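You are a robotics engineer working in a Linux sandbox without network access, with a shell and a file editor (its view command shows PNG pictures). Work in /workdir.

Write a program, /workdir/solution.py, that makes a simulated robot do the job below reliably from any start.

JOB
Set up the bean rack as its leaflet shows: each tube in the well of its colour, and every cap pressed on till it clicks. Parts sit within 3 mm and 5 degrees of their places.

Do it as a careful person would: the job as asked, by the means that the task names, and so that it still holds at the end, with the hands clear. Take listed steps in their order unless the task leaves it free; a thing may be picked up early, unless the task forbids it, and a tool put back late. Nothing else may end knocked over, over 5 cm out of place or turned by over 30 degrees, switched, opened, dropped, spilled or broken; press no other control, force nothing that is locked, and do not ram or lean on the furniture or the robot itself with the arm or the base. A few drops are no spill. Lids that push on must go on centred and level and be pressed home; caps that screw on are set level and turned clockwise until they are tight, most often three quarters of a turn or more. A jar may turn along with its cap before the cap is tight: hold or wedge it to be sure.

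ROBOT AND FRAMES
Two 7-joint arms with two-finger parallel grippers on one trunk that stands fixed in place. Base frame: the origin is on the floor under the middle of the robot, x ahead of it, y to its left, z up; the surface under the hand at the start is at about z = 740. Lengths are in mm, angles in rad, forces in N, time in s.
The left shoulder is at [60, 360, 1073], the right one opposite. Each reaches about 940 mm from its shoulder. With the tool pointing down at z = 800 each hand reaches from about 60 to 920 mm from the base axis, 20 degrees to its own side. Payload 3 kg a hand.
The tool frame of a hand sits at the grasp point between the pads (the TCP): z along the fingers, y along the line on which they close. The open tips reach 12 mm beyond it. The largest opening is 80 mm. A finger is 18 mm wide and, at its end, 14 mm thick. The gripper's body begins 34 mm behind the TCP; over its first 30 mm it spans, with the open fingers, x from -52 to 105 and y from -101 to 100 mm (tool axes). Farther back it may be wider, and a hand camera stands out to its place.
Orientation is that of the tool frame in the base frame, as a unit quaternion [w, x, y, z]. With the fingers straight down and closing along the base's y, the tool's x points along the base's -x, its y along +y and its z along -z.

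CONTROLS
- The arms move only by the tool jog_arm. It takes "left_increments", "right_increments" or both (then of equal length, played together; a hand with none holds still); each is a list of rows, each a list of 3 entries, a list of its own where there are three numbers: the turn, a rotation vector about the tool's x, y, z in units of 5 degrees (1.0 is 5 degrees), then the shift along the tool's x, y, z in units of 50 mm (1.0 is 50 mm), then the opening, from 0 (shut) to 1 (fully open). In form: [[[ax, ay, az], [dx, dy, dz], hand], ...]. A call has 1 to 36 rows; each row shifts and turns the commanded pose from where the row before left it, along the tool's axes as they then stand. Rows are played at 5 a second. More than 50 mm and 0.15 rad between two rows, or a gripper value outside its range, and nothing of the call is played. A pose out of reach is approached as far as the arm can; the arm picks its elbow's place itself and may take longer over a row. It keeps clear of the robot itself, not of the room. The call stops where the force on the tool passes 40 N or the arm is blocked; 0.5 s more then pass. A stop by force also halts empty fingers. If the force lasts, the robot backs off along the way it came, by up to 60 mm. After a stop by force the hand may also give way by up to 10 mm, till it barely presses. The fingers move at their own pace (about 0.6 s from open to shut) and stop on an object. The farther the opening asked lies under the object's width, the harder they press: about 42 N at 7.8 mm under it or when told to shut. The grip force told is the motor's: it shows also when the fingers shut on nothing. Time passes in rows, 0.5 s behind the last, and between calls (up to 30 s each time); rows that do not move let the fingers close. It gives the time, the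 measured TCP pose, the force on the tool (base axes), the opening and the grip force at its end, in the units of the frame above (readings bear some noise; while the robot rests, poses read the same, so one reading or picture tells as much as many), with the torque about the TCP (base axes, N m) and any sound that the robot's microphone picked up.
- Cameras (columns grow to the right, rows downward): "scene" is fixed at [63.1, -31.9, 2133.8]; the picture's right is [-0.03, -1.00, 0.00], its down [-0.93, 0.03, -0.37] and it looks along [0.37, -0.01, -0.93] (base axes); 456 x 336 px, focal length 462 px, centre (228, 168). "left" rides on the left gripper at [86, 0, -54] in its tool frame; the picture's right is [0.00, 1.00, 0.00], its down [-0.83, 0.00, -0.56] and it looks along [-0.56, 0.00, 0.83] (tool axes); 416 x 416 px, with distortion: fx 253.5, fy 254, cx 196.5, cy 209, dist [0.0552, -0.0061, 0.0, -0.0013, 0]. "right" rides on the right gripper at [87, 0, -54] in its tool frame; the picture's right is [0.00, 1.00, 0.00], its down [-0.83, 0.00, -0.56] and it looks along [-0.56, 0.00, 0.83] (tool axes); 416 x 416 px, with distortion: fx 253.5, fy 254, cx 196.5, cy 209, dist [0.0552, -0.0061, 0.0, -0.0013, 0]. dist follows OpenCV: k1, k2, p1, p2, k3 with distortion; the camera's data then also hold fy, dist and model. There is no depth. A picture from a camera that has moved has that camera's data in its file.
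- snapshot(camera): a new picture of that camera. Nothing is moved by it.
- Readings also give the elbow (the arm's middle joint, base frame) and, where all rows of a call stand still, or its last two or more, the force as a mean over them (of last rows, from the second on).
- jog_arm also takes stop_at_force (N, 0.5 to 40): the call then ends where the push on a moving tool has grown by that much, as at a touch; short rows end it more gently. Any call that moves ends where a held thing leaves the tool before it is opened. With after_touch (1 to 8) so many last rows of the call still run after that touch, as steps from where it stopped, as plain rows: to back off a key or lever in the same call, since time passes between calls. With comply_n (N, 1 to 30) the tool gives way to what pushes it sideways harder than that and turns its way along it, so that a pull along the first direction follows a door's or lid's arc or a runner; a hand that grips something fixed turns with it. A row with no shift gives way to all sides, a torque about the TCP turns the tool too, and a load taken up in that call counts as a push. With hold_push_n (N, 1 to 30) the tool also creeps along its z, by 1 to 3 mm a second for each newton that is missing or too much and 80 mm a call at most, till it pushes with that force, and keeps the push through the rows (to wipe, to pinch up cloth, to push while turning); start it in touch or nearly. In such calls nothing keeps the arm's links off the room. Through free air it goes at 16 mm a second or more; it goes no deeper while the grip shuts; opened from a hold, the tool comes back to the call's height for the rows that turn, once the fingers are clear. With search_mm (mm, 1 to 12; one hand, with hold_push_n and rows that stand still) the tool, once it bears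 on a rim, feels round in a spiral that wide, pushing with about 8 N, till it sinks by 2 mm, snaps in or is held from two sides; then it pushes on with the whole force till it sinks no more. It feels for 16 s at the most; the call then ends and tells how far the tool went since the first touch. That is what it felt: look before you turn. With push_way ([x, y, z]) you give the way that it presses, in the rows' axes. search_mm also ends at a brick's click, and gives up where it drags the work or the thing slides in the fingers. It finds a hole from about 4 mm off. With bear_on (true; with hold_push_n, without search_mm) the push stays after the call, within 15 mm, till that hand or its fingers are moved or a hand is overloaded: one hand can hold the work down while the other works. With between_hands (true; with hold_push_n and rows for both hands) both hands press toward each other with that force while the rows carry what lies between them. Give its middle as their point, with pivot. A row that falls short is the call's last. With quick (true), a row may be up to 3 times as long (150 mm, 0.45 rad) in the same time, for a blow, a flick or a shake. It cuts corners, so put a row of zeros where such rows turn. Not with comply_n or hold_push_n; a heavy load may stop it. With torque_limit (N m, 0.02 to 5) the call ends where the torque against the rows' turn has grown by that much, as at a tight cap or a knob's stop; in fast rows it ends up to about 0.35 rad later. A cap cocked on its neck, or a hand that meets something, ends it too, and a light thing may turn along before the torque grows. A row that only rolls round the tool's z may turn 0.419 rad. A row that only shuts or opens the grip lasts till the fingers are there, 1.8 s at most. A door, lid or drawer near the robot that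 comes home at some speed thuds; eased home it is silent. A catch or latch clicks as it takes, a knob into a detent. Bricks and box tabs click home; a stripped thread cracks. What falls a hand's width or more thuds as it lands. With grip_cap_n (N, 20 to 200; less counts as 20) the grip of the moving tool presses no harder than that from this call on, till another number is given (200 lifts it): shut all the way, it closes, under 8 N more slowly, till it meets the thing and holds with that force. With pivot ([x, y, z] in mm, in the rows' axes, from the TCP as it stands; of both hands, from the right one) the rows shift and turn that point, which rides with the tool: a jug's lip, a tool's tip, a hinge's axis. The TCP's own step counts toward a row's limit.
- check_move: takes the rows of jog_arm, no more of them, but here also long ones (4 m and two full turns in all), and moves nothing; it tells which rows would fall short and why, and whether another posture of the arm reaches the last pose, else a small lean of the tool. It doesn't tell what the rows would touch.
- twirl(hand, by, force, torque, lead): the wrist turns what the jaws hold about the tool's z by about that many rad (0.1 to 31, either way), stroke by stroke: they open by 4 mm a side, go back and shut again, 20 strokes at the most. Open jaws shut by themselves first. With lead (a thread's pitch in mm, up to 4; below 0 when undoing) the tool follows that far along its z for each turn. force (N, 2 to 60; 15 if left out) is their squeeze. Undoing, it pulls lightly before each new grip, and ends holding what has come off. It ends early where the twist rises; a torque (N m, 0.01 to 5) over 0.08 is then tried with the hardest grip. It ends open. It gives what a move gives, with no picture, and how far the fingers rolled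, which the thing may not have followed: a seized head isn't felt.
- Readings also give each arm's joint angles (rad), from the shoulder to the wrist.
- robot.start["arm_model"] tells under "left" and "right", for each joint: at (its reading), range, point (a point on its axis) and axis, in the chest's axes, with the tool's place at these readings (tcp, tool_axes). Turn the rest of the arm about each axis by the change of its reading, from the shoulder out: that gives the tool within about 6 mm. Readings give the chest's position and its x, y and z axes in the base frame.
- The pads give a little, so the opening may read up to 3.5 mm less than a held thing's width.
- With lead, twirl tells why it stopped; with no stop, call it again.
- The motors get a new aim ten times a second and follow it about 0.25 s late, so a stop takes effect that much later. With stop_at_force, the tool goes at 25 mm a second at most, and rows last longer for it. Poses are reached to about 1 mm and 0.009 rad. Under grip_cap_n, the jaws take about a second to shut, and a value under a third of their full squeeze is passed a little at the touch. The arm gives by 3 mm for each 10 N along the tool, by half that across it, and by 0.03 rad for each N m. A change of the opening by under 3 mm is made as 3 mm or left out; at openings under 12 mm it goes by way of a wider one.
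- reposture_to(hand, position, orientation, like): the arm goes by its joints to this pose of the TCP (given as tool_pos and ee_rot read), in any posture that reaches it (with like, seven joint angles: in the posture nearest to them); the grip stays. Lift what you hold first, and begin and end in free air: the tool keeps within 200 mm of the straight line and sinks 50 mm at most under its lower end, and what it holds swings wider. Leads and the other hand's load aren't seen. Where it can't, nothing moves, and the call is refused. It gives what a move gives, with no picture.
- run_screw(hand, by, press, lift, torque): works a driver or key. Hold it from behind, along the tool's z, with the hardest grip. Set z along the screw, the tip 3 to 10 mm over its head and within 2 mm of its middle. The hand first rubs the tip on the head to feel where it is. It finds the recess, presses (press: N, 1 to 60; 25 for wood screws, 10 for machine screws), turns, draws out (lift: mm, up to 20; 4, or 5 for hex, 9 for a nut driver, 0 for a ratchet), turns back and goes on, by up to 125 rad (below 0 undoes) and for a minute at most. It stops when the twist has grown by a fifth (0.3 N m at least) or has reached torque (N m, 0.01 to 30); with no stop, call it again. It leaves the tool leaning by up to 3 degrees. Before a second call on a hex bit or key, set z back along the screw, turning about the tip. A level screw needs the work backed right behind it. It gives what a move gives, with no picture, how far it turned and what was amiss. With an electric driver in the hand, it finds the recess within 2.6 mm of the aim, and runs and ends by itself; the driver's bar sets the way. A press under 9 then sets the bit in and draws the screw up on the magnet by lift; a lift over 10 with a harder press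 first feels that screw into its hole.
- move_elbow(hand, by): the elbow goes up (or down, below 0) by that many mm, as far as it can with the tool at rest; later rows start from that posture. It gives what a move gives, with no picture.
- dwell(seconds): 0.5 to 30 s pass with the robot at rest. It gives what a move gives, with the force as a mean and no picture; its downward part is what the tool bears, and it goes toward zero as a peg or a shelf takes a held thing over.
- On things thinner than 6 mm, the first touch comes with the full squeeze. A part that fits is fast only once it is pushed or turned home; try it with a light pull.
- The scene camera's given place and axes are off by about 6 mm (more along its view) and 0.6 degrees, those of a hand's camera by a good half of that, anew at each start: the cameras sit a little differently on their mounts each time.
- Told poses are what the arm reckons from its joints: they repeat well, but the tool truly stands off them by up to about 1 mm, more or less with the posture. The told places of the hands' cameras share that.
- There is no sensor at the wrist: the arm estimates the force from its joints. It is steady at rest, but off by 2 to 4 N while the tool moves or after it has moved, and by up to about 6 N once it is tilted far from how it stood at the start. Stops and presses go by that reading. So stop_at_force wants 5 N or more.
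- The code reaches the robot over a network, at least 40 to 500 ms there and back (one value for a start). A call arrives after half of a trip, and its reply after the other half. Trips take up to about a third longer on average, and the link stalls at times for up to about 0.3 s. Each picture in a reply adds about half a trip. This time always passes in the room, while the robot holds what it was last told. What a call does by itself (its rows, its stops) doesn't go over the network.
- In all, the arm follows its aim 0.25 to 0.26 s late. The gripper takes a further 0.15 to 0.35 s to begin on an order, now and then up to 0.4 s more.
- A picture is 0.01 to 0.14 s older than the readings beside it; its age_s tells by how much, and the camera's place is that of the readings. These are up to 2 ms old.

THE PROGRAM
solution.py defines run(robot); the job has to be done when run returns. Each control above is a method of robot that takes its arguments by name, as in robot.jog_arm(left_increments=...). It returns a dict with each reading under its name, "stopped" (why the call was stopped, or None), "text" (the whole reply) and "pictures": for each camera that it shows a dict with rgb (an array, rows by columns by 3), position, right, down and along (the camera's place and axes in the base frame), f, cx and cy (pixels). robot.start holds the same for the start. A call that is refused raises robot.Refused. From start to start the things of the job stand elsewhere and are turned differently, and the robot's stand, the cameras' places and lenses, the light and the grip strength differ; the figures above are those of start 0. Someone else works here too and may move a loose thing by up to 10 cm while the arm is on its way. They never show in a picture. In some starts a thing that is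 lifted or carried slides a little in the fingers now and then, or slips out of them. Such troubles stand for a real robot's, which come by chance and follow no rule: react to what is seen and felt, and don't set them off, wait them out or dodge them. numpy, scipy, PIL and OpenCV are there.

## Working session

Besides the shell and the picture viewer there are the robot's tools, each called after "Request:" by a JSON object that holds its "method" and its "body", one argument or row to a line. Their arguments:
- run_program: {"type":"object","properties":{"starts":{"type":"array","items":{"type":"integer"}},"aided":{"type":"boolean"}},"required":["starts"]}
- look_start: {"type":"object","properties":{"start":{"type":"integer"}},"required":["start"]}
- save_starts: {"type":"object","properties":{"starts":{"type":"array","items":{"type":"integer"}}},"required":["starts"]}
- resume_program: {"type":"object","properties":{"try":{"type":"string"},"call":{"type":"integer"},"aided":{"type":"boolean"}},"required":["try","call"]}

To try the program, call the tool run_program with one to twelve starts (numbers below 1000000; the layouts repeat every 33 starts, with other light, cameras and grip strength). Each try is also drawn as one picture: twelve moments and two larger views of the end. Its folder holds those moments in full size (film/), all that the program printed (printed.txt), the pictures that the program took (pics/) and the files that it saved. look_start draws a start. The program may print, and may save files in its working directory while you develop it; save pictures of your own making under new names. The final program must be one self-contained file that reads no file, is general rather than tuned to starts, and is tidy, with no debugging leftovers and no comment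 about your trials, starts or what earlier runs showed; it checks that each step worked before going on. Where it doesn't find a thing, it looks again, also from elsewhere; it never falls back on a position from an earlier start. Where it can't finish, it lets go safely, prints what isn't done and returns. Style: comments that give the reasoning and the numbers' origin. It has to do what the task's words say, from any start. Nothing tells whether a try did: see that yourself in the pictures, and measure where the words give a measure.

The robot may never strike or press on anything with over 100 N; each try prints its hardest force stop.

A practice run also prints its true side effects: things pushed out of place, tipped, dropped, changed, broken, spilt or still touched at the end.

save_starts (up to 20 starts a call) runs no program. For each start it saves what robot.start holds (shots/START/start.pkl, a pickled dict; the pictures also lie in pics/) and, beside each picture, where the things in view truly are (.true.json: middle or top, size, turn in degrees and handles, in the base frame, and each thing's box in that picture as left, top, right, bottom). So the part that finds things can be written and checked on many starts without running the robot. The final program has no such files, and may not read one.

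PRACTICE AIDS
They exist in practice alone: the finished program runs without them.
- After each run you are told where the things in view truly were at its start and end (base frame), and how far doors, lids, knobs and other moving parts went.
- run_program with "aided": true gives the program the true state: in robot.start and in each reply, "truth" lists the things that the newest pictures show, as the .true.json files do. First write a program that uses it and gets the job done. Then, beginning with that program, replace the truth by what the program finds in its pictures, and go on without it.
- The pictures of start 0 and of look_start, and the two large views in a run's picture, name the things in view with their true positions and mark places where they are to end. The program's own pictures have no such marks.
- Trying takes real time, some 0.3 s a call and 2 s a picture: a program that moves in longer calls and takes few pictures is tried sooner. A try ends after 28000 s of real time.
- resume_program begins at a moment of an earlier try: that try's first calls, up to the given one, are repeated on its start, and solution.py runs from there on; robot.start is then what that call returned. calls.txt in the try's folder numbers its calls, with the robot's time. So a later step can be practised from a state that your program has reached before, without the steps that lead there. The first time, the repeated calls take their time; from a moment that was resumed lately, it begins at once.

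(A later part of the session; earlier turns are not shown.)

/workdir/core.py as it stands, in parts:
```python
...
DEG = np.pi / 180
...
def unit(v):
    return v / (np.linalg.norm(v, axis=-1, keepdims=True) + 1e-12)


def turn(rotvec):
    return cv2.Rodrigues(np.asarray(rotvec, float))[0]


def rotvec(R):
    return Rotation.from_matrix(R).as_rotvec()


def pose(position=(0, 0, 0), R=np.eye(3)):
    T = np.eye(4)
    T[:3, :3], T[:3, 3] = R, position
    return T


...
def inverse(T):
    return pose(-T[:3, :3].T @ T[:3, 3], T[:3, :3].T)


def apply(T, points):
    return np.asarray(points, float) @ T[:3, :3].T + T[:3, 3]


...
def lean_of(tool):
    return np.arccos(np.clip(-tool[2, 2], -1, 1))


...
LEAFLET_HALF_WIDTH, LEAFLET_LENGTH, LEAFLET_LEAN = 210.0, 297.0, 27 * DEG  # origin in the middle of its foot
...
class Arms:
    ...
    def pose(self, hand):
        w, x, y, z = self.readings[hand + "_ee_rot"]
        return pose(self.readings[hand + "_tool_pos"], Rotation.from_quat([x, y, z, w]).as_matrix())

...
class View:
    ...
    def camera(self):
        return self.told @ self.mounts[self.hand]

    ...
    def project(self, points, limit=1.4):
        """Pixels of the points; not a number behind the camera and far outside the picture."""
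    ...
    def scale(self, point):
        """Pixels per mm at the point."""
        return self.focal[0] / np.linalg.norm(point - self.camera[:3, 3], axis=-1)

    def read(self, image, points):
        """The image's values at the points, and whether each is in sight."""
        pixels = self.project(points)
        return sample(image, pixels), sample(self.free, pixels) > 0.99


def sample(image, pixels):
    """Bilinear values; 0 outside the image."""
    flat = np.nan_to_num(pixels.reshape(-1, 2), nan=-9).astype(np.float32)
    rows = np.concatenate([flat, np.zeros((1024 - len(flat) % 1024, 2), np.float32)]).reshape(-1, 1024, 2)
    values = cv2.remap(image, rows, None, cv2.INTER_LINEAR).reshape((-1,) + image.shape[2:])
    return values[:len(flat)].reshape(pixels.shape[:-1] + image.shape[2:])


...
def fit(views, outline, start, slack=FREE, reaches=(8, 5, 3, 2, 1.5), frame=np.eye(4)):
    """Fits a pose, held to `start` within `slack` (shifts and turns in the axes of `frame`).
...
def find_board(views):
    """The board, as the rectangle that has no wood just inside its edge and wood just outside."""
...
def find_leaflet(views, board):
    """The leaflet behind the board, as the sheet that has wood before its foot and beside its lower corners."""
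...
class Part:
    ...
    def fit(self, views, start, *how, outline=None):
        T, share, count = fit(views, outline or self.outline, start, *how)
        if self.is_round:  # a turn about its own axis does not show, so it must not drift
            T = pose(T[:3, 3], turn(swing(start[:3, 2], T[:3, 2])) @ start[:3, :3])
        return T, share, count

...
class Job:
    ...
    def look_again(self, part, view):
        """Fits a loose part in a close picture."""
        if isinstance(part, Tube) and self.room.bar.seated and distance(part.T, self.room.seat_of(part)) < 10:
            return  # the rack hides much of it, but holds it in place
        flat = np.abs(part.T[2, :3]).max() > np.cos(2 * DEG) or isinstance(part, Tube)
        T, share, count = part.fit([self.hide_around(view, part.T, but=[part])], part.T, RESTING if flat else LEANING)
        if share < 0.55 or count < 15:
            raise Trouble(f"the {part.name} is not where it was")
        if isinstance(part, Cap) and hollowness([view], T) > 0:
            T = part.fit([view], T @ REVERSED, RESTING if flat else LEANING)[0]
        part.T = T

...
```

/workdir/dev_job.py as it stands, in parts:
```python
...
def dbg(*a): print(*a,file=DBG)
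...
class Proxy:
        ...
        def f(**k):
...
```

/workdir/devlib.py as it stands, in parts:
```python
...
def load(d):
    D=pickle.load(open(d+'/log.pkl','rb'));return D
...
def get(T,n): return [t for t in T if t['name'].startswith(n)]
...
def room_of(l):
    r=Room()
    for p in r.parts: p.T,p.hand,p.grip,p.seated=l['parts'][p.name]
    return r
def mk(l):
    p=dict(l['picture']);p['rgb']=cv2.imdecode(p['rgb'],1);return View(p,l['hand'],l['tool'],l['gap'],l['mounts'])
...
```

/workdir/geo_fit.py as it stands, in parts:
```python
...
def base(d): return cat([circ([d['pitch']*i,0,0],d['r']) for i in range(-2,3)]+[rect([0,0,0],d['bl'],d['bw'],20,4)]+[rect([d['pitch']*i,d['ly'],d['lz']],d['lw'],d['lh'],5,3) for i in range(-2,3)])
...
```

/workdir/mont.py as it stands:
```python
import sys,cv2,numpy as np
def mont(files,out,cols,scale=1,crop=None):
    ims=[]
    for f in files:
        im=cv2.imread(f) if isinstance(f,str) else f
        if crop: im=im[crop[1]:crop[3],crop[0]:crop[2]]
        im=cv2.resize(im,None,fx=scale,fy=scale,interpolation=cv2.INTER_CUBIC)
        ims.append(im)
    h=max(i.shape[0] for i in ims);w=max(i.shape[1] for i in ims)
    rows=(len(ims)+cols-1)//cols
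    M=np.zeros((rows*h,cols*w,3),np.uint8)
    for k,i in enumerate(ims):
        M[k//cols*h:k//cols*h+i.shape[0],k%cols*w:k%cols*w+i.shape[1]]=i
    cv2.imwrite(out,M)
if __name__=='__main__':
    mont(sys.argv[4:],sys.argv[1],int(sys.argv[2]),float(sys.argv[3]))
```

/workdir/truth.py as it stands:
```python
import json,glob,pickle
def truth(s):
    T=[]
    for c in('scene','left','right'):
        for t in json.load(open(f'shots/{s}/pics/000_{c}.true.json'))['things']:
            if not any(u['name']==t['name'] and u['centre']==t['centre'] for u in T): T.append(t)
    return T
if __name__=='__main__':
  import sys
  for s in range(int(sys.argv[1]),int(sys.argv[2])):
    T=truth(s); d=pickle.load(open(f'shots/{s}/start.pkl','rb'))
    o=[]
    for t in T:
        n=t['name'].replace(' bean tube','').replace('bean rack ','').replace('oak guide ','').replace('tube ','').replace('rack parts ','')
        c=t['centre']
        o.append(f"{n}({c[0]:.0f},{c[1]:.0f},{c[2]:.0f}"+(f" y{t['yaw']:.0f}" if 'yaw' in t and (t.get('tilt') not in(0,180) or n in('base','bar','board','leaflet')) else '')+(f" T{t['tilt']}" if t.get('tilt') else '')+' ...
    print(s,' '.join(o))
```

View /workdir/m.png

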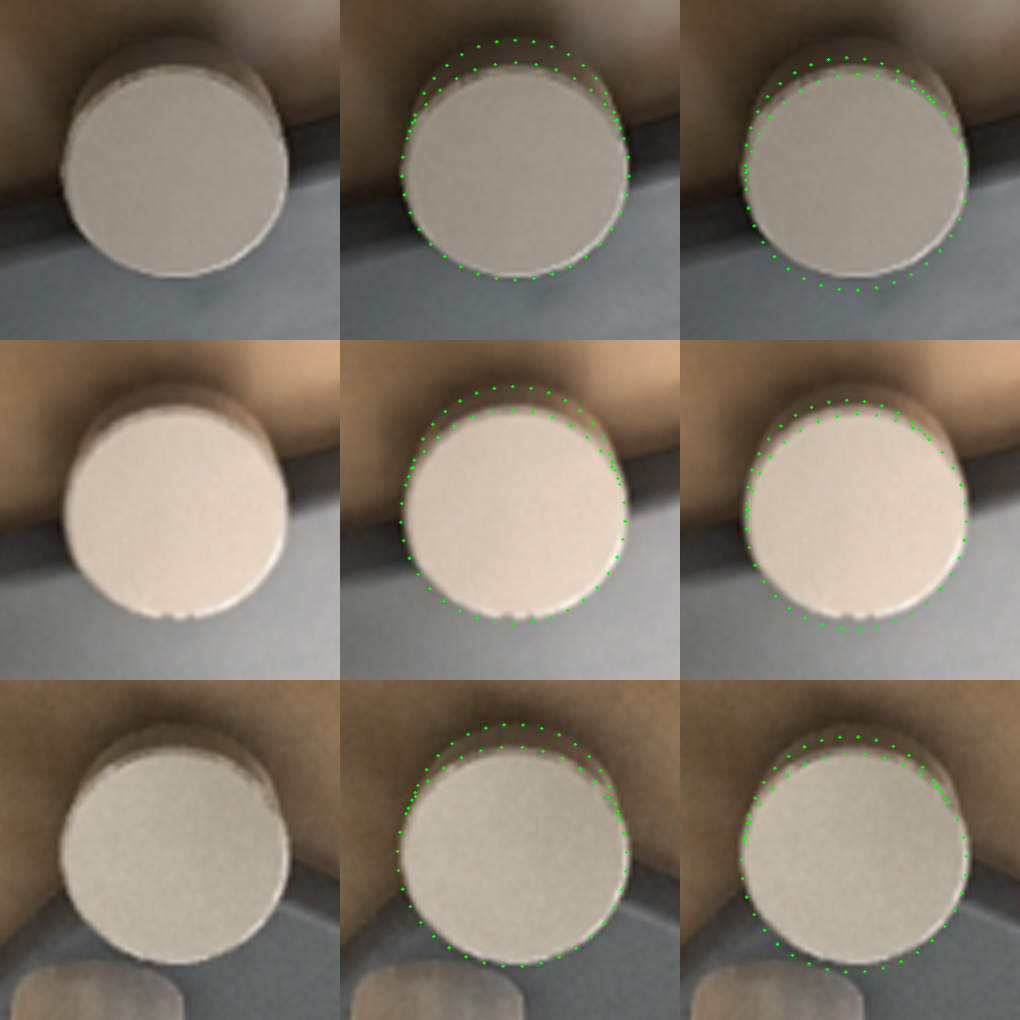

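```bash
cd /workdir && cat runs/018_start82/printed.txt | cut -c1-200 | head -40; grep -v "fit " runs/018_start82/dbg.txt | sed 's/  */ /g' | cut -c1-230 | head -150
```

```text
Looking again, as the base has left the fingers
Looking again, as the guide bar has left the fingers
Looking again, as there is no way to take the guide bar
Looking again, as the red tube has left the fingers
Looking again, as the guide bar is out of reach
Looking again, as the guide bar is out of reach
Looking again, as the guide bar is out of reach
Looking again, as the guide bar is out of reach
call cap
#0 t0 survey
 bas[730 0 775]z1.0 gui[565 -50 775]z1.0 red[542 268 788]z1.0 yel[440 -32 754]z-0.0 gre[477 62 787]z1.0 blu[630 48 804]z1.0 pur[833 215 754]z-0.0 cap[ 498 -103 757]z0.8 cap[ 623 -241 765]z1.0 cap[ 712 -310 765]z1.0 cap[ 517 -345 7
#30 t59 step base
 #33 t98 close_on base left [729.6 0.3 783.5] y-87 l0
 #36 jog_arm left [730.2 0.6 780.5] F[0.4 0.3 2.5] gap58.0 stopped in row 6 (left hand): the force on the tool changed by as much as was asked; the commanded pose now li
 gap 45.8 grip [-0.3 0. 5.9] q [ 0.4 1.1 0.2 1.2 -0.2 0.9 -0.9]
 #40 jog_arm left [399.1 -1.5 892.3] F[-1. -0.3 -0.4] gap27.8 stopped in row 26 (left hand): the held thing left the tool; the commanded pose is now the measured one
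 !! step Trouble('the base has left the fingers')
#40 t113 survey
 #41 jog_arm left [ 420.1 229.9 1080. ] F[ 0.8 -0.8 -0.2] gap80.0 thud, thud, thud 
 bas[449 -26 767]z1.0 gui[566 -50 774]z1.0 red[542 268 788]z1.0 yelNone gre[ 336 -156 755]z-0.0 blu[630 48 804]z1.0 pur[833 215 754]z-0.0 cap[ 712 -310 765]z1.0 cap[ 624 -240 765]z1.0 cap[ 527 -241 765]z1.0 cap[ 525 -368 749]z1.0 
#87 t227 step base
 #89 t255 close_on base right [447.8 -26.1 775.8] y109 l6
 #92 jog_arm right [447.5 -26.1 773.3] F[ 0.6 -1. 5.4] gap58.0 stopped in row 6 (right hand): the force on the tool changed by as much as was asked; the commanded pose now l
 gap 45.8 grip [0.3 0. 6.8] q [ 0.1 0.6 0.5 2.3 -0.9 0.4 -0.5]
 #97 t269 lower base
 #100 jog_arm right [335.4 124.5 766.3] F[ 0.2 0.8 -15.4] gap45.8 stopped in row 6 (right hand): the force on the tool changed by as much as was asked; the commanded pose now l
 -> True left [-0.1 -0.9 3.4] [335.4 124.5 766.3] y90 l0
#103 t277 step guide bar
 #105 t280 close_on guide bar right [565.1 -49.5 771.5] y90 l1
 gap 45.4 grip [ 1.1 0. -3.3] q [ 0. 0.7 0.5 2. -0.6 0.6 -0.6]
 #112 jog_arm right [431.3 126. 854. ] F[0.1 0.9 1.1] gap36.8 stopped in row 8 (right hand): the held thing left the tool; the commanded pose is now the measured one
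 !! step Trouble('the guide bar has left the fingers')
#112 t294 survey
 #142 t356 check_seats
 #162 t414 check_seats
 #164 reposture_to right [ 605.1 -329.7 1169.9] F[ 1.7 -0.1 0.1] gap80.0 
 bas*[336 125 758]z1.0 gui[397 125 756]z0.9 red[542 268 788]z1.0 yelNone gre[ 336 -156 755]z-0.0 blu[630 48 804]z1.0 pur[833 215 754]z-0.0 cap[ 712 -310 765]z1.0 cap[ 624 -240 765]z1.0 cap[ 527 -241 765]z1.0 cap[ 525 -368 749]z1.0
#166 t427 step guide bar
 #167 t450 make_room guide bar
 #169 t456 close_on red tube left [541.6 268. 820. ] y-62 l0
 gap 29.7 grip [-0. 0. 32.7] q [-0.3 0.4 0.4 2.4 -0.4 0.4 -0.6]
 #173 t463 leave red tube
 #175 t466 lower red tube
 #178 jog_arm left [580.9 199.4 836.1] F[-0.3 -0.5 1.4] gap29.7 stopped in row 7 (left hand): the force on the tool changed by as much as was asked; the commanded pose now li
 -> True left [ 0.3 -0. 2.2] [580.9 199.4 836.1] y-62 l1
 #181 t474 make_room guide bar
 #183 t478 close_on red tube left [581.4 199.7 835.6] y-62 l0
 gap 29.7 grip [-0.1 0. 32.4] q [-0.2 0.4 0.5 2.2 -0.4 0.6 -0.5]
 #187 t484 leave red tube
 #189 t487 lower red tube
 #192 jog_arm left [580.1 199.7 835.5] F[1.2 0.7 0.1] gap29.7 stopped in row 7 (left hand): the force on the tool changed by as much as was asked; the commanded pose now li
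 -> True left [0.2 0.3 2.1] [580.1 199.7 835.5] y-62 l0
 #195 t495 make_room guide bar
 #197 t500 close_on red tube left [580.2 199.9 835.7] y-59 l0
 gap 29.8 grip [-0.2 0. 32.4] q [-0.2 0.4 0.4 2.2 -0.3 0.5 -0.5]
 #201 t507 leave red tube
 #203 t509 lower red tube
 #206 jog_arm left [580.8 200.4 835.6] F[-0.3 -0.3 0.8] gap29.8 stopped in row 7 (left hand): the force on the tool changed by as much as was asked; the commanded pose now li
 -> True left [0.6 0.3 2. ] [580.8 200.4 835.6] y-59 l0
 #209 t518 make_room guide bar
 #211 t522 close_on red tube left [580.6 200.5 835.7] y-53 l0
 gap 30.0 grip [ 0.2 0. 32.9] q [-0.1 0.4 0.4 2.2 -0.3 0.5 -0.4]
 #215 t529 leave red tube
 #217 t532 lower red tube
 #220 jog_arm left [581. 198.9 836. ] F[-1.1 -1.1 0.2] gap30.0 stopped in row 7 (left hand): the force on the tool changed by as much as was asked; the commanded pose now li
 -> True left [ 0.5 -0.3 2.4] [581. 198.9 836. ] y-53 l1
 !! step Trouble('there is no way to take the guide bar')
#223 t540 survey
 #252 t596 check_seats
 #272 t656 check_seats
 bas*[336 125 759]z1.0 gui[397 125 757]z0.9 red[581 200 804]z1.0 yelNone gre[ 336 -156 755]z-0.0 blu[630 48 804]z1.0 pur[833 215 754]z-0.0 cap[ 712 -309 765]z1.0 cap[ 624 -241 765]z1.0 cap[ 528 -241 765]z1.0 cap[ 525 -368 749]z1.0
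#275 t668 step guide bar
 #276 t693 make_room guide bar
 #278 t699 close_on red tube left [580.5 200.3 836. ] y-66 l0
 gap 29.5 grip [-0.3 0. 32.5] q [-0.2 0.4 0.5 2.2 -0.4 0.6 -0.6]
 #282 t705 leave red tube
 #284 t708 lower red tube
 #287 jog_arm left [579.9 199. 836. ] F[ 0. -0.7 -0.4] gap29.5 stopped in row 7 (left hand): the force on the tool changed by as much as was asked; the commanded pose now li
 -> True left [ 0.1 -0.6 2.1] [579.9 199. 836. ] y-66 l1
 #290 t716 make_room guide bar
 #292 t720 close_on red tube left [580.3 199.4 835.6] y-59 l0
 gap 29.8 grip [-0.3 0. 32.1] q [-0.2 0.4 0.4 2.2 -0.4 0.5 -0.5]
 #296 t727 leave red tube
 #298 t729 lower red tube
 #299 jog_arm left [579.8 198.5 858.7] F[ 0.2 -0.4 1.1] gap0.0 stopped in row 4 (left hand): the held thing left the tool; the commanded pose is now the measured one
 !! lower Trouble('the red tube has left the fingers')
 !! leave Trouble('the red tube has left the fingers')
 !! make_room Trouble('the red tube has left the fingers')
 !! step Trouble('the red tube has left the fingers')
#299 t731 survey
 #328 t788 check_seats
 #348 t847 check_seats
 bas*[336 125 759]z1.0 gui[397 125 757]z0.9 red[445 557 753]z0.0 yelNone gre[ 336 -156 755]z-0.0 blu[630 48 804]z1.0 pur[833 215 754]z-0.0 cap[ 712 -309 765]z1.0 cap[ 624 -241 765]z1.0 cap[ 527 -241 765]z1.0 cap[ 525 -368 749]z1.0
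#351 t859 step guide bar
 #352 t883 make_room guide bar
 !! make_room Trouble('the guide bar is out of reach')
 !! step Trouble('the guide bar is out of reach')
#352 t883 survey
 #364 reposture_to left [ 604.9 329.7 1170.1] F[ 0.2 -1.1 0.9] gap80.0 
 #378 t934 check_seats
 #400 t996 check_seats
 #402 reposture_to right [ 605. -329.6 1169.9] F[0. 1.1 1.8] gap80.0 
 bas*[336 125 759]z1.0 gui[397 125 757]z0.9 red[445 556 753]z0.0 yelNone gre[ 336 -156 755]z-0.0 blu[630 48 804]z1.0 pur[833 215 754]z-0.0 cap[ 712 -310 765]z1.0 cap[ 624 -240 765]z1.0 cap[ 525 -368 749]z1.0 cap[ 527 -241 765]z1.0
#404 t1009 step guide bar
 #404 t1009 make_room guide bar
 !! make_room Trouble('the guide bar is out of reach')
 !! step Trouble('the guide bar is out of reach')
#404 t1009 survey
 #433 t1085 check_seats
 #448 reposture_to left [ 605.2 330. 1170.3] F[ 0.2 -0.7 0.1] gap80.0 
 #456 t1148 check_seats
 bas*[336 125 759]z1.0 gui[397 125 757]z0.9 red[445 556 753]z0.0 yelNone gre[ 336 -156 755]z-0.0 blu[630 48 804]z1.0 pur[833 216 754]z-0.0 cap[ 712 -310 765]z1.0 cap[ 624 -240 765]z1.0 cap[ 528 -241 765]z1.0 cap[ 526 -368 749]z1.0
#459 t1160 step guide bar
 #459 t1160 make_room guide bar
 !! make_room Trouble('the guide bar is out of reach')
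 !! step Trouble('the guide bar is out of reach')
#459 t1160 survey
 #488 t1238 check_seats
 #508 t1297 check_seats
 bas*[336 125 759]z1.0 gui[397 125 757]z0.9 red[445 556 753]z0.0 yelNone gre[ 336 -156 755]z-0.0 blu[630 48 803]z1.0 pur[833 215 754]z-0.0 cap[ 712 -309 765]z1.0 cap[ 624 -240 765]z1.0 cap[ 527 -241 765]z1.0 cap[ 477 -340 749]z1.0
#511 t1308 step guide bar
 #512 t1332 make_room guide bar
 !! make_room Trouble('the guide bar is out of reach')
 !! step Trouble('the guide bar is out of reach')
#512 t1332 survey
 #526 reposture_to left [ 605. 330.1 1169.7] F[ 0. -0.6 0. ] gap80.0 
 #540 t1389 check_seats
 !! survey RuntimeError('call cap')
END calls 561 clock 1443.3 pics 225 cpu 350
```

```bash
cd /workdir && ls runs/018_start82 runs/018_start82/film
```

```text
runs/018_start82:
calls.txt
dbg.txt
film
film.png
log.pkl
pics
printed.txt
solution.py

runs/018_start82/film:
00_0s.png
01_43s.png
02_113s.png
03_146s.png
04_227s.png
05_336s.png
06_474s.png
07_656s.png
08_906s.png
09_1091s.png
10_1284s.png
11_1444s.png
```

```bash
cd /workdir && for d in runs/017_* runs/018_*; do echo "$(basename $d): $(grep -h 'Looking again' $d/printed.txt | sed 's/Looking again, as //; s/the //g; s/has left fingers/SLIP/; s/is not where it was/NWW/; s/cap for /cap:/; s/ tube//' | tr '\n' ';' | cut -c1-260) $(tail -1 $d/dbg.txt)"; done; grep -h "held thing left" runs/01[0-8]_*/dbg.txt | sed 's/  */ /g' | cut -c1-90
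```

```text
017_start66: base SLIP;there is no place to leave cap:red;cap:red SLIP;cap:yellow SLIP;cap:blue is out of reach;cap:blue is out of reach; END calls 481 clock 1263.6 pics 161 cpu 162
017_start67: there is no place to leave cap:red;left arm did not get there: stopped in row 10 (left hand): arm was blocked (forearm on something outside); commanded pose is now measured one;there is no place to leave cap:red;there is no place to leave cap:red;there is no p END calls 481 clock 1083.6 pics 182 cpu 120
017_start68: base could not be set down;cap:red was not found; END calls 340 clock 750.2 pics 94 cpu 92
017_start69: yellow SLIP;yellow SLIP;blue SLIP; END calls 388 clock 816.5 pics 110 cpu 89
017_start70: cap:blue is out of reach;cap:blue is out of reach;cap:purple is out of reach;cap:purple is out of reach;cap:purple is out of reach;cap:purple is out of reach;cap:purple is out of reach;cap:purple is out of reach; END calls 481 clock 1038.2 pics 175 cpu 176
017_start71: fingers missed base;seat of purple NWW;seat of purple NWW;fingers missed cap:green;cap:blue NWW;cap:blue NWW;cap:blue NWW;cap:blue NWW; END calls 481 clock 1129.5 pics 169 cpu 99
017_start72: guide bar SLIP;cap:blue was not found; END calls 341 clock 674.7 pics 98 cpu 77
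017_start73: there is no place to leave cap:yellow;there is no place to leave cap:yellow;there is no place to leave cap:yellow;there is no place to leave cap:yellow;there is no place to leave cap:yellow;there is no place to leave cap:yellow;there is no place to leave cap:y END calls 481 clock 1164.7 pics 187 cpu 109
017_start74:  END calls 248 clock 457.8 pics 56 cpu 37
017_start75: blue SLIP;there is no place to leave cap:green;there is no place to leave cap:green;there is no place to leave cap:green;there is no place to leave cap:green;there is no place to leave cap:green;there is no place to leave cap:green;there is no place to leave c END calls 481 clock 1061.6 pics 172 cpu 107
017_start76: seat of guide bar NWW;fingers missed cap:red;seat of cap:blue NWW;there is no place to leave cap:purple;there is no place to leave cap:purple;there is no place to leave cap:purple; END calls 481 clock 970.6 pics 155 cpu 102
017_start77: base SLIP;seat of yellow NWW;seat of purple NWW;seat of cap:green NWW;seat of cap:green NWW;seat of cap:green NWW;seat of cap:green NWW; END calls 481 clock 1256.1 pics 166 cpu 97
018_start78: cap:purple NWW;cap:purple NWW;cap:purple NWW;cap:purple NWW;cap:purple NWW;cap:purple NWW;cap:purple NWW;fingers missed cap:purple;cap:purple NWW; END calls 561 clock 1299.5 pics 197 cpu 198
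018_start79: red does not seem to sit right; END calls 277 clock 677.6 pics 71 cpu 69
018_start80: yellow NWW; END calls 326 clock 719.3 pics 81 cpu 77
018_start81: cap:red NWW; END calls 347 clock 763.5 pics 87 cpu 80
018_start82: base SLIP;guide bar SLIP;there is no way to take guide bar;red SLIP;guide bar is out of reach;guide bar is out of reach;guide bar is out of reach;guide bar is out of reach; END calls 561 clock 1443.3 pics 225 cpu 350
018_start83:  END calls 256 clock 635.8 pics 57 cpu 50
018_start84: guide bar does not seem to sit right; END calls 270 clock 626.6 pics 69 cpu 75
018_start85:  END calls 249 clock 518.8 pics 57 cpu 59
018_start86: fingers missed cap:yellow; END calls 347 clock 860.9 pics 84 cpu 86
018_start87: yellow SLIP;blue SLIP;seat of cap:blue NWW;cap:purple was not found; END calls 438 clock 974.8 pics 135 cpu 117
018_start88: base SLIP;fingers missed cap:yellow; END calls 341 clock 708.0 pics 90 cpu 87
018_start89: cap:yellow NWW;cap:green NWW;cap:blue NWW; END calls 337 clock 681.4 pics 104 cpu 90
 #40 jog_arm left [640.3 12.2 838.1] F[ 0.3 -1.2 0.2] gap12.7 stopped in row 8 (left hand)
 #231 jog_arm left [ 513.5 302.1 1051.7] F[-1.9 -1.2 -1.6] gap0.0 thud stopped in row 9 (l
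 #312 jog_arm right [372.1 -17.5 911.1] F[ 1.1 -0.7 0. ] gap0.0 thud stopped in row 17 (ri
 #70 jog_arm right [ 521.1 -114.1 1001.2] F[-0.7 -1.1 0.6] gap0.0 thud stopped in row 12 (
 #88 jog_arm left [533.9 30.4 877. ] F[ 0.5 -1. -0.3] gap0.0 stopped in row 8 (left hand):
 #129 jog_arm left [474.6 130. 960.6] F[-0.6 0.6 0.5] gap0.0 thud stopped in row 7 (left h
 #208 jog_arm left [545.3 167.6 886. ] F[-0.1 0.1 0.7] gap0.0 stopped in row 14 (left hand
 #53 jog_arm right [503.7 -60. 873.3] F[-0.6 -0.1 1. ] gap27.0 stopped in row 7 (right han
 #140 jog_arm left [372.4 -14.7 946.4] F[-0.1 1.1 -0.2] gap0.0 thud stopped in row 21 (lef
 #40 jog_arm left [432.6 8.5 915.5] F[1.4 0. 0.5] gap8.1 thud stopped in row 26 (left hand
 #40 jog_arm left [399.1 -1.5 892.3] F[-1. -0.3 -0.4] gap27.8 stopped in row 26 (left hand
 #112 jog_arm right [431.3 126. 854. ] F[0.1 0.9 1.1] gap36.8 stopped in row 8 (right hand
 #299 jog_arm left [579.8 198.5 858.7] F[ 0.2 -0.4 1.1] gap0.0 stopped in row 4 (left hand
 #97 jog_arm left [528.6 86.3 946.7] F[1.5 1.9 0.5] gap0.0 thud stopped in row 15 (left ha
 #180 jog_arm left [486.7 170.1 877.1] F[1.6 0.4 1.3] gap0.0 stopped in row 10 (left hand)
 #330 jog_arm right [ 559.4 -120.2 1020.2] F[ 1. 1.2 -0.2] gap25.1 thud stopped in row 13 
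 #40 jog_arm left [536.9 106.4 918.1] F[1.6 0. 2.6] gap0.0 thud stopped in row 25 (left ha
```

View /workdir/runs/018_start82/film/06_474s.png

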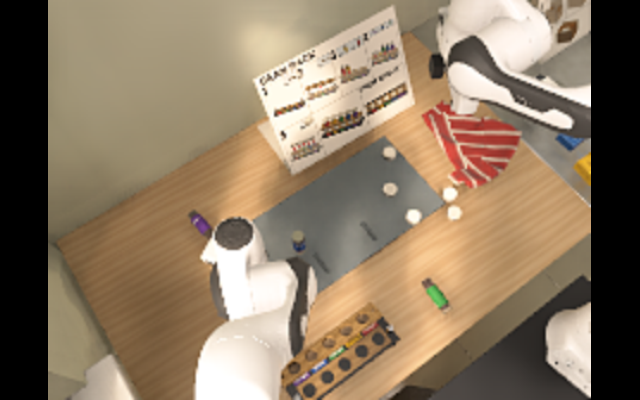

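```bash
cd /workdir && cat > t17.py <<'E'
from devlib import *
for d in sorted(glob.glob('runs/01[78]_*')):
    D=load(d);L=D['log'];txt=open(d+'/dbg.txt').read()
    i=[k for k,l in enumerate(L) if l['tag']=='take'][0]
    m=re.search(r'close_on base.*\n(?:.*\n)*?\s+gap (\S+) grip \[(.*?)\]',txt)
    # first long carry after first touch stop
    J=D['jogs'];k=[n for n,j in enumerate(J) if j[5] and 'force' in j[5]][0]
    c=[j for j in J[k+1:k+8] if len(j[3])>8]
    c=c[0] if c else None
    s=''
    if L[i+1]['tag']=='line_up':
        r=room_of(L[i+1]);r2=room_of(L[i+2])
        if r.base.hand:
            g=r.base.grip;v=mk(L[i+1]);T,sh,n=r.base.fit([v],v.tool@g,(1,1.5,5,2*DEG,5*DEG,.5*DEG),(5,3,2,1.5),v.tool);G=inverse(v.tool)@T
            s=f"slid {(G-g)[:3,3]} rot {rotvec(G[:3,:3]@g[:3,:3].T)/DEG} sh{sh:.2f}"
    z=[int(T[2,3]) for T in c[3]] if c else []
    print(d[-2:],m.group(1),m.group(2),'rows',len(z),'top',max(z),'lastrow at top',max(k for k,x in enumerate(z) if x>=max(z)-1)+1,'lean',round(lean_of(c[2])/DEG),round(lean_of(c[3][-1])/DEG),s,(c[5] or '')[:20], D['start'].get('left_finger_force'))
E
OMP_NUM_THREADS=1 python3 t17.py
```

```text
66 46.0 0.5 0.  5.5 rows 26 top 827 lastrow at top 23 lean 1 0   0.0
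67 45.9 0.7 0.  5.1 rows 11 top 861 lastrow at top 11 lean 1 1 slid [ 0.3 -0.  -0.1] rot [-0.9 -0.1 -0.2] sh0.93  0.0
68 45.9 0.5 0.  4.6 rows 34 top 1080 lastrow at top 34 lean 0 0 slid [-0.1 -0.7 -0.5] rot [-0.5 -0.1 -0.1] sh0.94  0.0
69 45.9 1.9 0.  9.3 rows 45 top 915 lastrow at top 38 lean 18 18 slid [1.1 0.2 0.4] rot [-0.   0.2 -0.3] sh1.00  0.0
70 45.9 0.2 0.  6.3 rows 10 top 860 lastrow at top 10 lean 0 1 slid [ 0.2  0.3 -0.1] rot [-0.8 -0.1 -0. ] sh0.92  0.0
71 45.9 0.8 0.  5.7 rows 17 top 1080 lastrow at top 17 lean 6 0   0.0
72 46.0 0.3 0.  4.9 rows 11 top 861 lastrow at top 11 lean 1 1 slid [ 0.3 -0.1  0.3] rot [-0.8 -0.   0. ] sh0.90  0.1
73 45.9 1.1 0.  4.6 rows 10 top 861 lastrow at top 10 lean 1 1 slid [0.2 0.1 0.7] rot [ 0.7 -0.1  0.1] sh0.94  0.0
74 45.7 -0.3  0.   6.  rows 16 top 1080 lastrow at top 16 lean 0 0   0.1
75 45.8 0.4 0.  6.3 rows 10 top 860 lastrow at top 10 lean 0 1 slid [0.  0.1 0.7] rot [-0.  -0.2 -0. ] sh0.97  0.1
76 45.9 -0.5  0.   7.9 rows 11 top 894 lastrow at top 2 lean 0 6   0.0
77 45.9 0.2 0.  6.5 rows 11 top 789 lastrow at top 11 lean 0 0   0.1
78 46.0 -1.6  0.   5.4 rows 10 top 861 lastrow at top 10 lean 6 2 slid [-0.3  0.9  0.3] rot [ 0.7 -0.1  0. ] sh0.93  0.1
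79 45.8 -0.   0.   8.1 rows 40 top 908 lastrow at top 33 lean 5 6 slid [-0.4  0.4 -0.3] rot [ 1.1  0.2 -0.2] sh0.87  0.0
80 45.9 -1.   0.   6.1 rows 10 top 861 lastrow at top 10 lean 5 1 slid [-0.  -0.   0.2] rot [ 0.9 -0.1 -0.1] sh0.92  0.1
81 46.0 -0.5  0.   4.6 rows 11 top 860 lastrow at top 11 lean 1 1 slid [0.  0.2 0. ] rot [ 0.7 -0.5 -0. ] sh0.97  0.1
82 45.8 -0.3  0.   5.9 rows 36 top 893 lastrow at top 30 lean 0 0  stopped in row 26 (l 0.1
83 45.8 -0.9  0.   6.2 rows 10 top 861 lastrow at top 10 lean 6 1 slid [0.3 0.1 0.1] rot [0.6 0.2 0. ] sh0.92  0.1
84 45.8 -0.1  0.   6.5 rows 39 top 907 lastrow at top 32 lean 0 0 slid [0.2 0.3 0.5] rot [ 0.5 -0.1  0.1] sh0.99  0.0
85 45.8 -0.1  0.   7.1 rows 30 top 832 lastrow at top 27 lean 0 0 slid [-0.1  0.5  0. ] rot [ 0.6 -0.1  0.1] sh0.96  0.1
86 45.7 -0.1  0.   5.8 rows 30 top 829 lastrow at top 27 lean 0 0 slid [0.2 0.4 0.4] rot [ 0.7 -0.2  0.1] sh0.99  0.0
87 45.8 0.6 0.  7.4 rows 36 top 887 lastrow at top 30 lean 0 0 slid [-0.1  0.5 -0.3] rot [-0.1 -0.2  0. ] sh0.95  0.1
88 45.8 -1.   0.   6.6 rows 10 top 788 lastrow at top 10 lean 1 0   0.0
89 46.0 -0.7  0.   6.2 rows 35 top 889 lastrow at top 29 lean 1 0 slid [ 0.5  0.3 -0. ] rot [ 0.2 -0.1  0. ] sh1.00  0.0
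```

```bash
cd /workdir && ls; ls start0 start0/pics; ls *.png | head -50
```

```text
bak
build.sh
cam0.py
core.py
data
dev_common.py
dev_e1.py
dev_e2.py
dev_e3.py
dev_e4.py
dev_e5.py
dev_e6.py
dev_e7.py
dev_job.py
dev_survey.py
devlib.py
ed.py
geo.pkl
geo_fit.py
lib0.py
m.png
mk_surv.py
mont.py
pics
runs
shots
sim.py
sim1.py
solution.py
src
start0
t.py
t10.py
t11.py
t12.py
t13.py
t14.py
t15.py
t16.py
t17.py
t2.py
t3.py
t4.py
t5.py
t6.py
t7.py
t8.py
t9.py
tr.py
truth.py
v
start0:
pics

start0/pics:
000_left.json
000_left.png
000_right.json
000_right.png
000_scene.json
000_scene.png
m.png
```

View /workdir/start0/pics/000_scene.png

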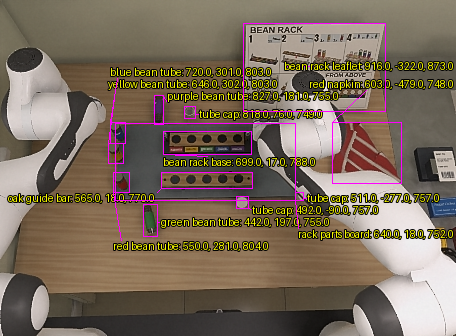

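```bash
cd /workdir && ls v pics data | head -80
```

```text
data:
cal.pkl
prof.pkl
rack_surv.pkl
sim.txt
sim_out.txt

pics:

v:
a.png
b.png
w.png
```

```bash
cd /workdir && cat > t18.py <<'E'
from devlib import *
# rectify the leaflet from survey pictures
best=None
for d in sorted(glob.glob('runs/018_*'))[:12]:
    L=load(d)['log'];V=[mk(l) for l in L[:14]]
    b=find_board(V);lf=find_leaflet(V,b)
    if lf is None: continue
    S=lf@pose(R=turn(-X*LEAFLET_LEAN))
    u,w=np.meshgrid(np.arange(-210,210,.4),np.arange(297,0,-.4))
    P=apply(S,np.dstack([u,0*u,w]))
    for v in V:
        px=v.project(P);ok=sample(v.free,px)>.99
        sc=(ok[:370,:260].mean())*v.scale(P[180,130])*abs(unit(v.camera[:3,3]-P[180,130])@S[:3,1])
        if best is None or sc>best[0]: best=(sc,sample(v.rgb,px))
cv2.imwrite('m.png',best[1][...,::-1].clip(0,255).astype(np.uint8));print(best[0])
E
OMP_NUM_THREADS=1 python3 t18.py; ls runs | head -30; ls runs/00[1-3]*/pics | head -40
```

```text
0.38177233925566983
002_start1
004_start0
005_start7
006_start5
007_start34
007_start35
007_start36
007_start38
007_start41
007_start42
007_start45
007_start46
007_start48
007_start49
007_start53
007_start59
008_start0
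009_start0
010_start0
010_start1
010_start2
011_start1
011_start2
012_start0
013_start0
014_start0
015_start0
016_start0
016_start1
016_start4
000_left.json
000_left.png
000_right.json
000_right.png
000_scene.json
000_scene.png
```

View /workdir/m.png

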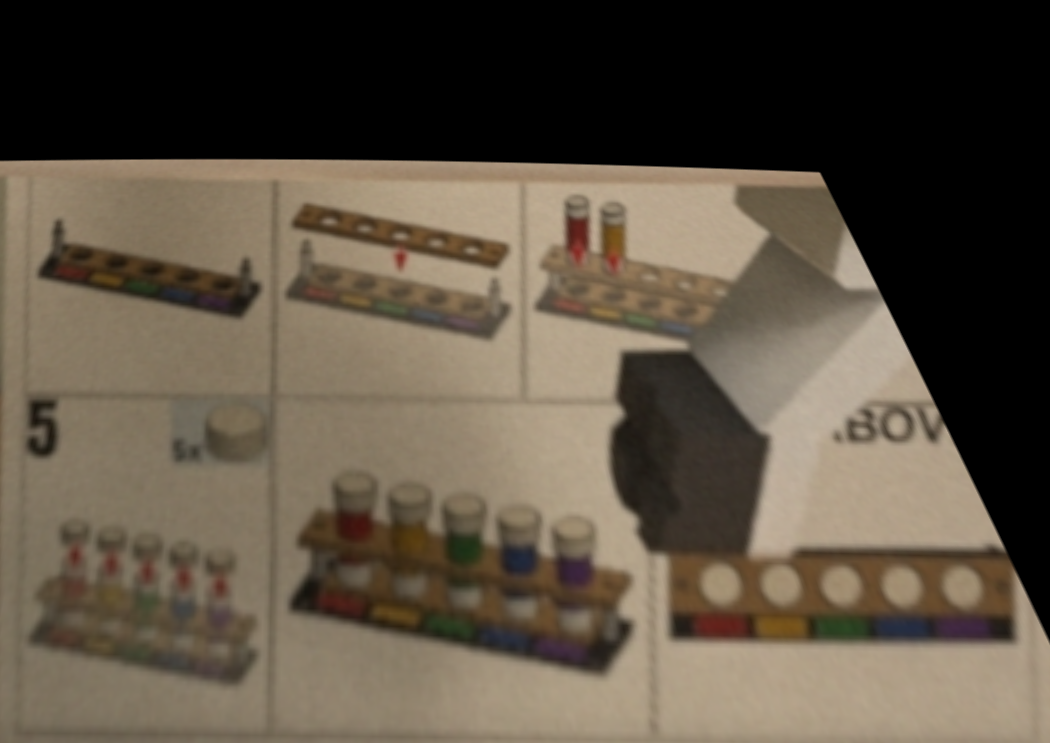

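```bash
cd /workdir && ls runs/002_start1 runs/002_start1/pics runs/004_start0/pics runs/005_start7/pics runs/006_start5/pics | head -70; grep -n -i "leaflet" dev_e*.py dev_common.py | head
```

```text
runs/002_start1:
pics

runs/002_start1/pics:
000_left.json
000_left.png
000_right.json
000_right.png
000_scene.json
000_scene.png

runs/004_start0/pics:
000_left.json
000_left.png
000_right.json
000_right.png
000_scene.json
000_scene.png
003_left.json
003_left.png
006_left.json
006_left.png
008_left.json
008_left.png
010_left.json
010_left.png
013_left.json
013_left.png
015_left.json
015_left.png
017_left.json
017_left.png
020_left.json
020_left.png
024_right.json
024_right.png
026_right.json
026_right.png
029_right.json
029_right.png
031_right.json
031_right.png

runs/005_start7/pics:
000_left.json
000_left.png
000_right.json
000_right.png
000_scene.json
000_scene.png
035_left.json
035_left.png
036_right.json
036_right.png
037_scene.json
037_scene.png
042_left.json
042_left.png
043_right.json
043_right.png
045_scene.json
045_scene.png
050_right.json
050_right.png
054_left.json
054_left.png
055_right.json
055_right.png
056_scene.json
056_scene.png
dev_common.py:24:def brief(truth,name='',zmin=0): return [(t['name'],t['centre'],t.get('tilt')) for t in truth if name in t['name'] and t['centre'][2]>zmin and 'napkin' not in t['name'] and 'leaflet' not in t['name']]
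```

```bash
cd /workdir && python3 - <<'E'
import cv2,glob
from mont import mont
fs=sorted(glob.glob('runs/004_start0/pics/0[0-3]*_[lr]*.png'))[2:]
mont([cv2.resize(cv2.imread(f),(250,250)) for f in fs],'m.png',4,1);print([f.split('/')[-1] for f in fs])
E
```

```text
['003_left.png', '006_left.png', '008_left.png', '010_left.png', '013_left.png', '015_left.png', '017_left.png', '020_left.png', '024_right.png', '026_right.png', '029_right.png', '031_right.png']
```

View /workdir/m.png

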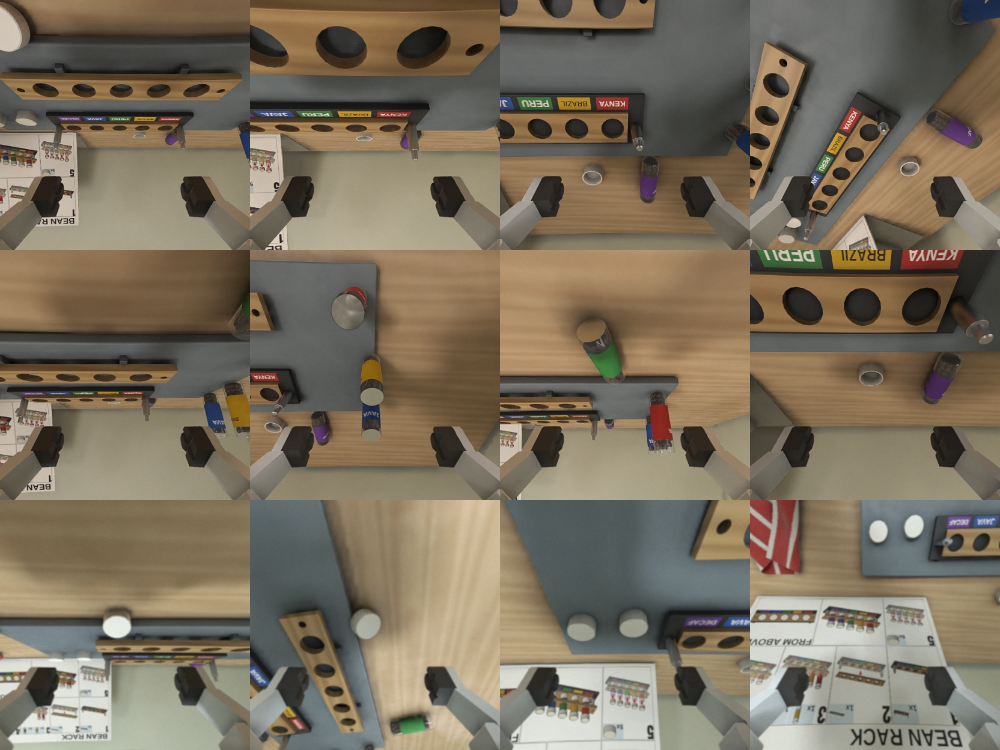

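```bash
cd /workdir && python3 - <<'E'
import cv2,glob
from mont import mont
a=cv2.imread('runs/004_start0/pics/031_right.png')[::-1,::-1]
b=cv2.imread('start0/pics/000_scene.png')
import json
mont([cv2.resize(a[:280],None,fx=2.4,fy=2.4,interpolation=cv2.INTER_CUBIC)],'m.png',1,1)
E
ls runs/005_start7/pics runs/006_start5/pics | tr '\n' ' '
```

```text
runs/005_start7/pics: 000_left.json 000_left.png 000_right.json 000_right.png 000_scene.json 000_scene.png 035_left.json 035_left.png 036_right.json 036_right.png 037_scene.json 037_scene.png 042_left.json 042_left.png 043_right.json 043_right.png 045_scene.json 045_scene.png 050_right.json 050_right.png 054_left.json 054_left.png 055_right.json 055_right.png 056_scene.json 056_scene.png 062_right.json 062_right.png 064_right.json 064_right.png 067_right.json 067_right.png  runs/006_start5/pics: 000_left.json 000_left.png 000_right.json 000_right.png 000_scene.json 000_scene.png 003_left.json 003_left.png 006_left.json 006_left.png 008_left.json 008_left.png 011_left.json 011_left.png 013_left.json 013_left.png 016_left.json 016_left.png 018_left.json 018_left.png 022_right.json 022_right.png 024_right.json 024_right.png 027_right.json 027_right.png 029_right.json 029_right.png 032_right.json 032_right.png 034_right.json 034_right.png 037_right.json 037_right.png 
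```

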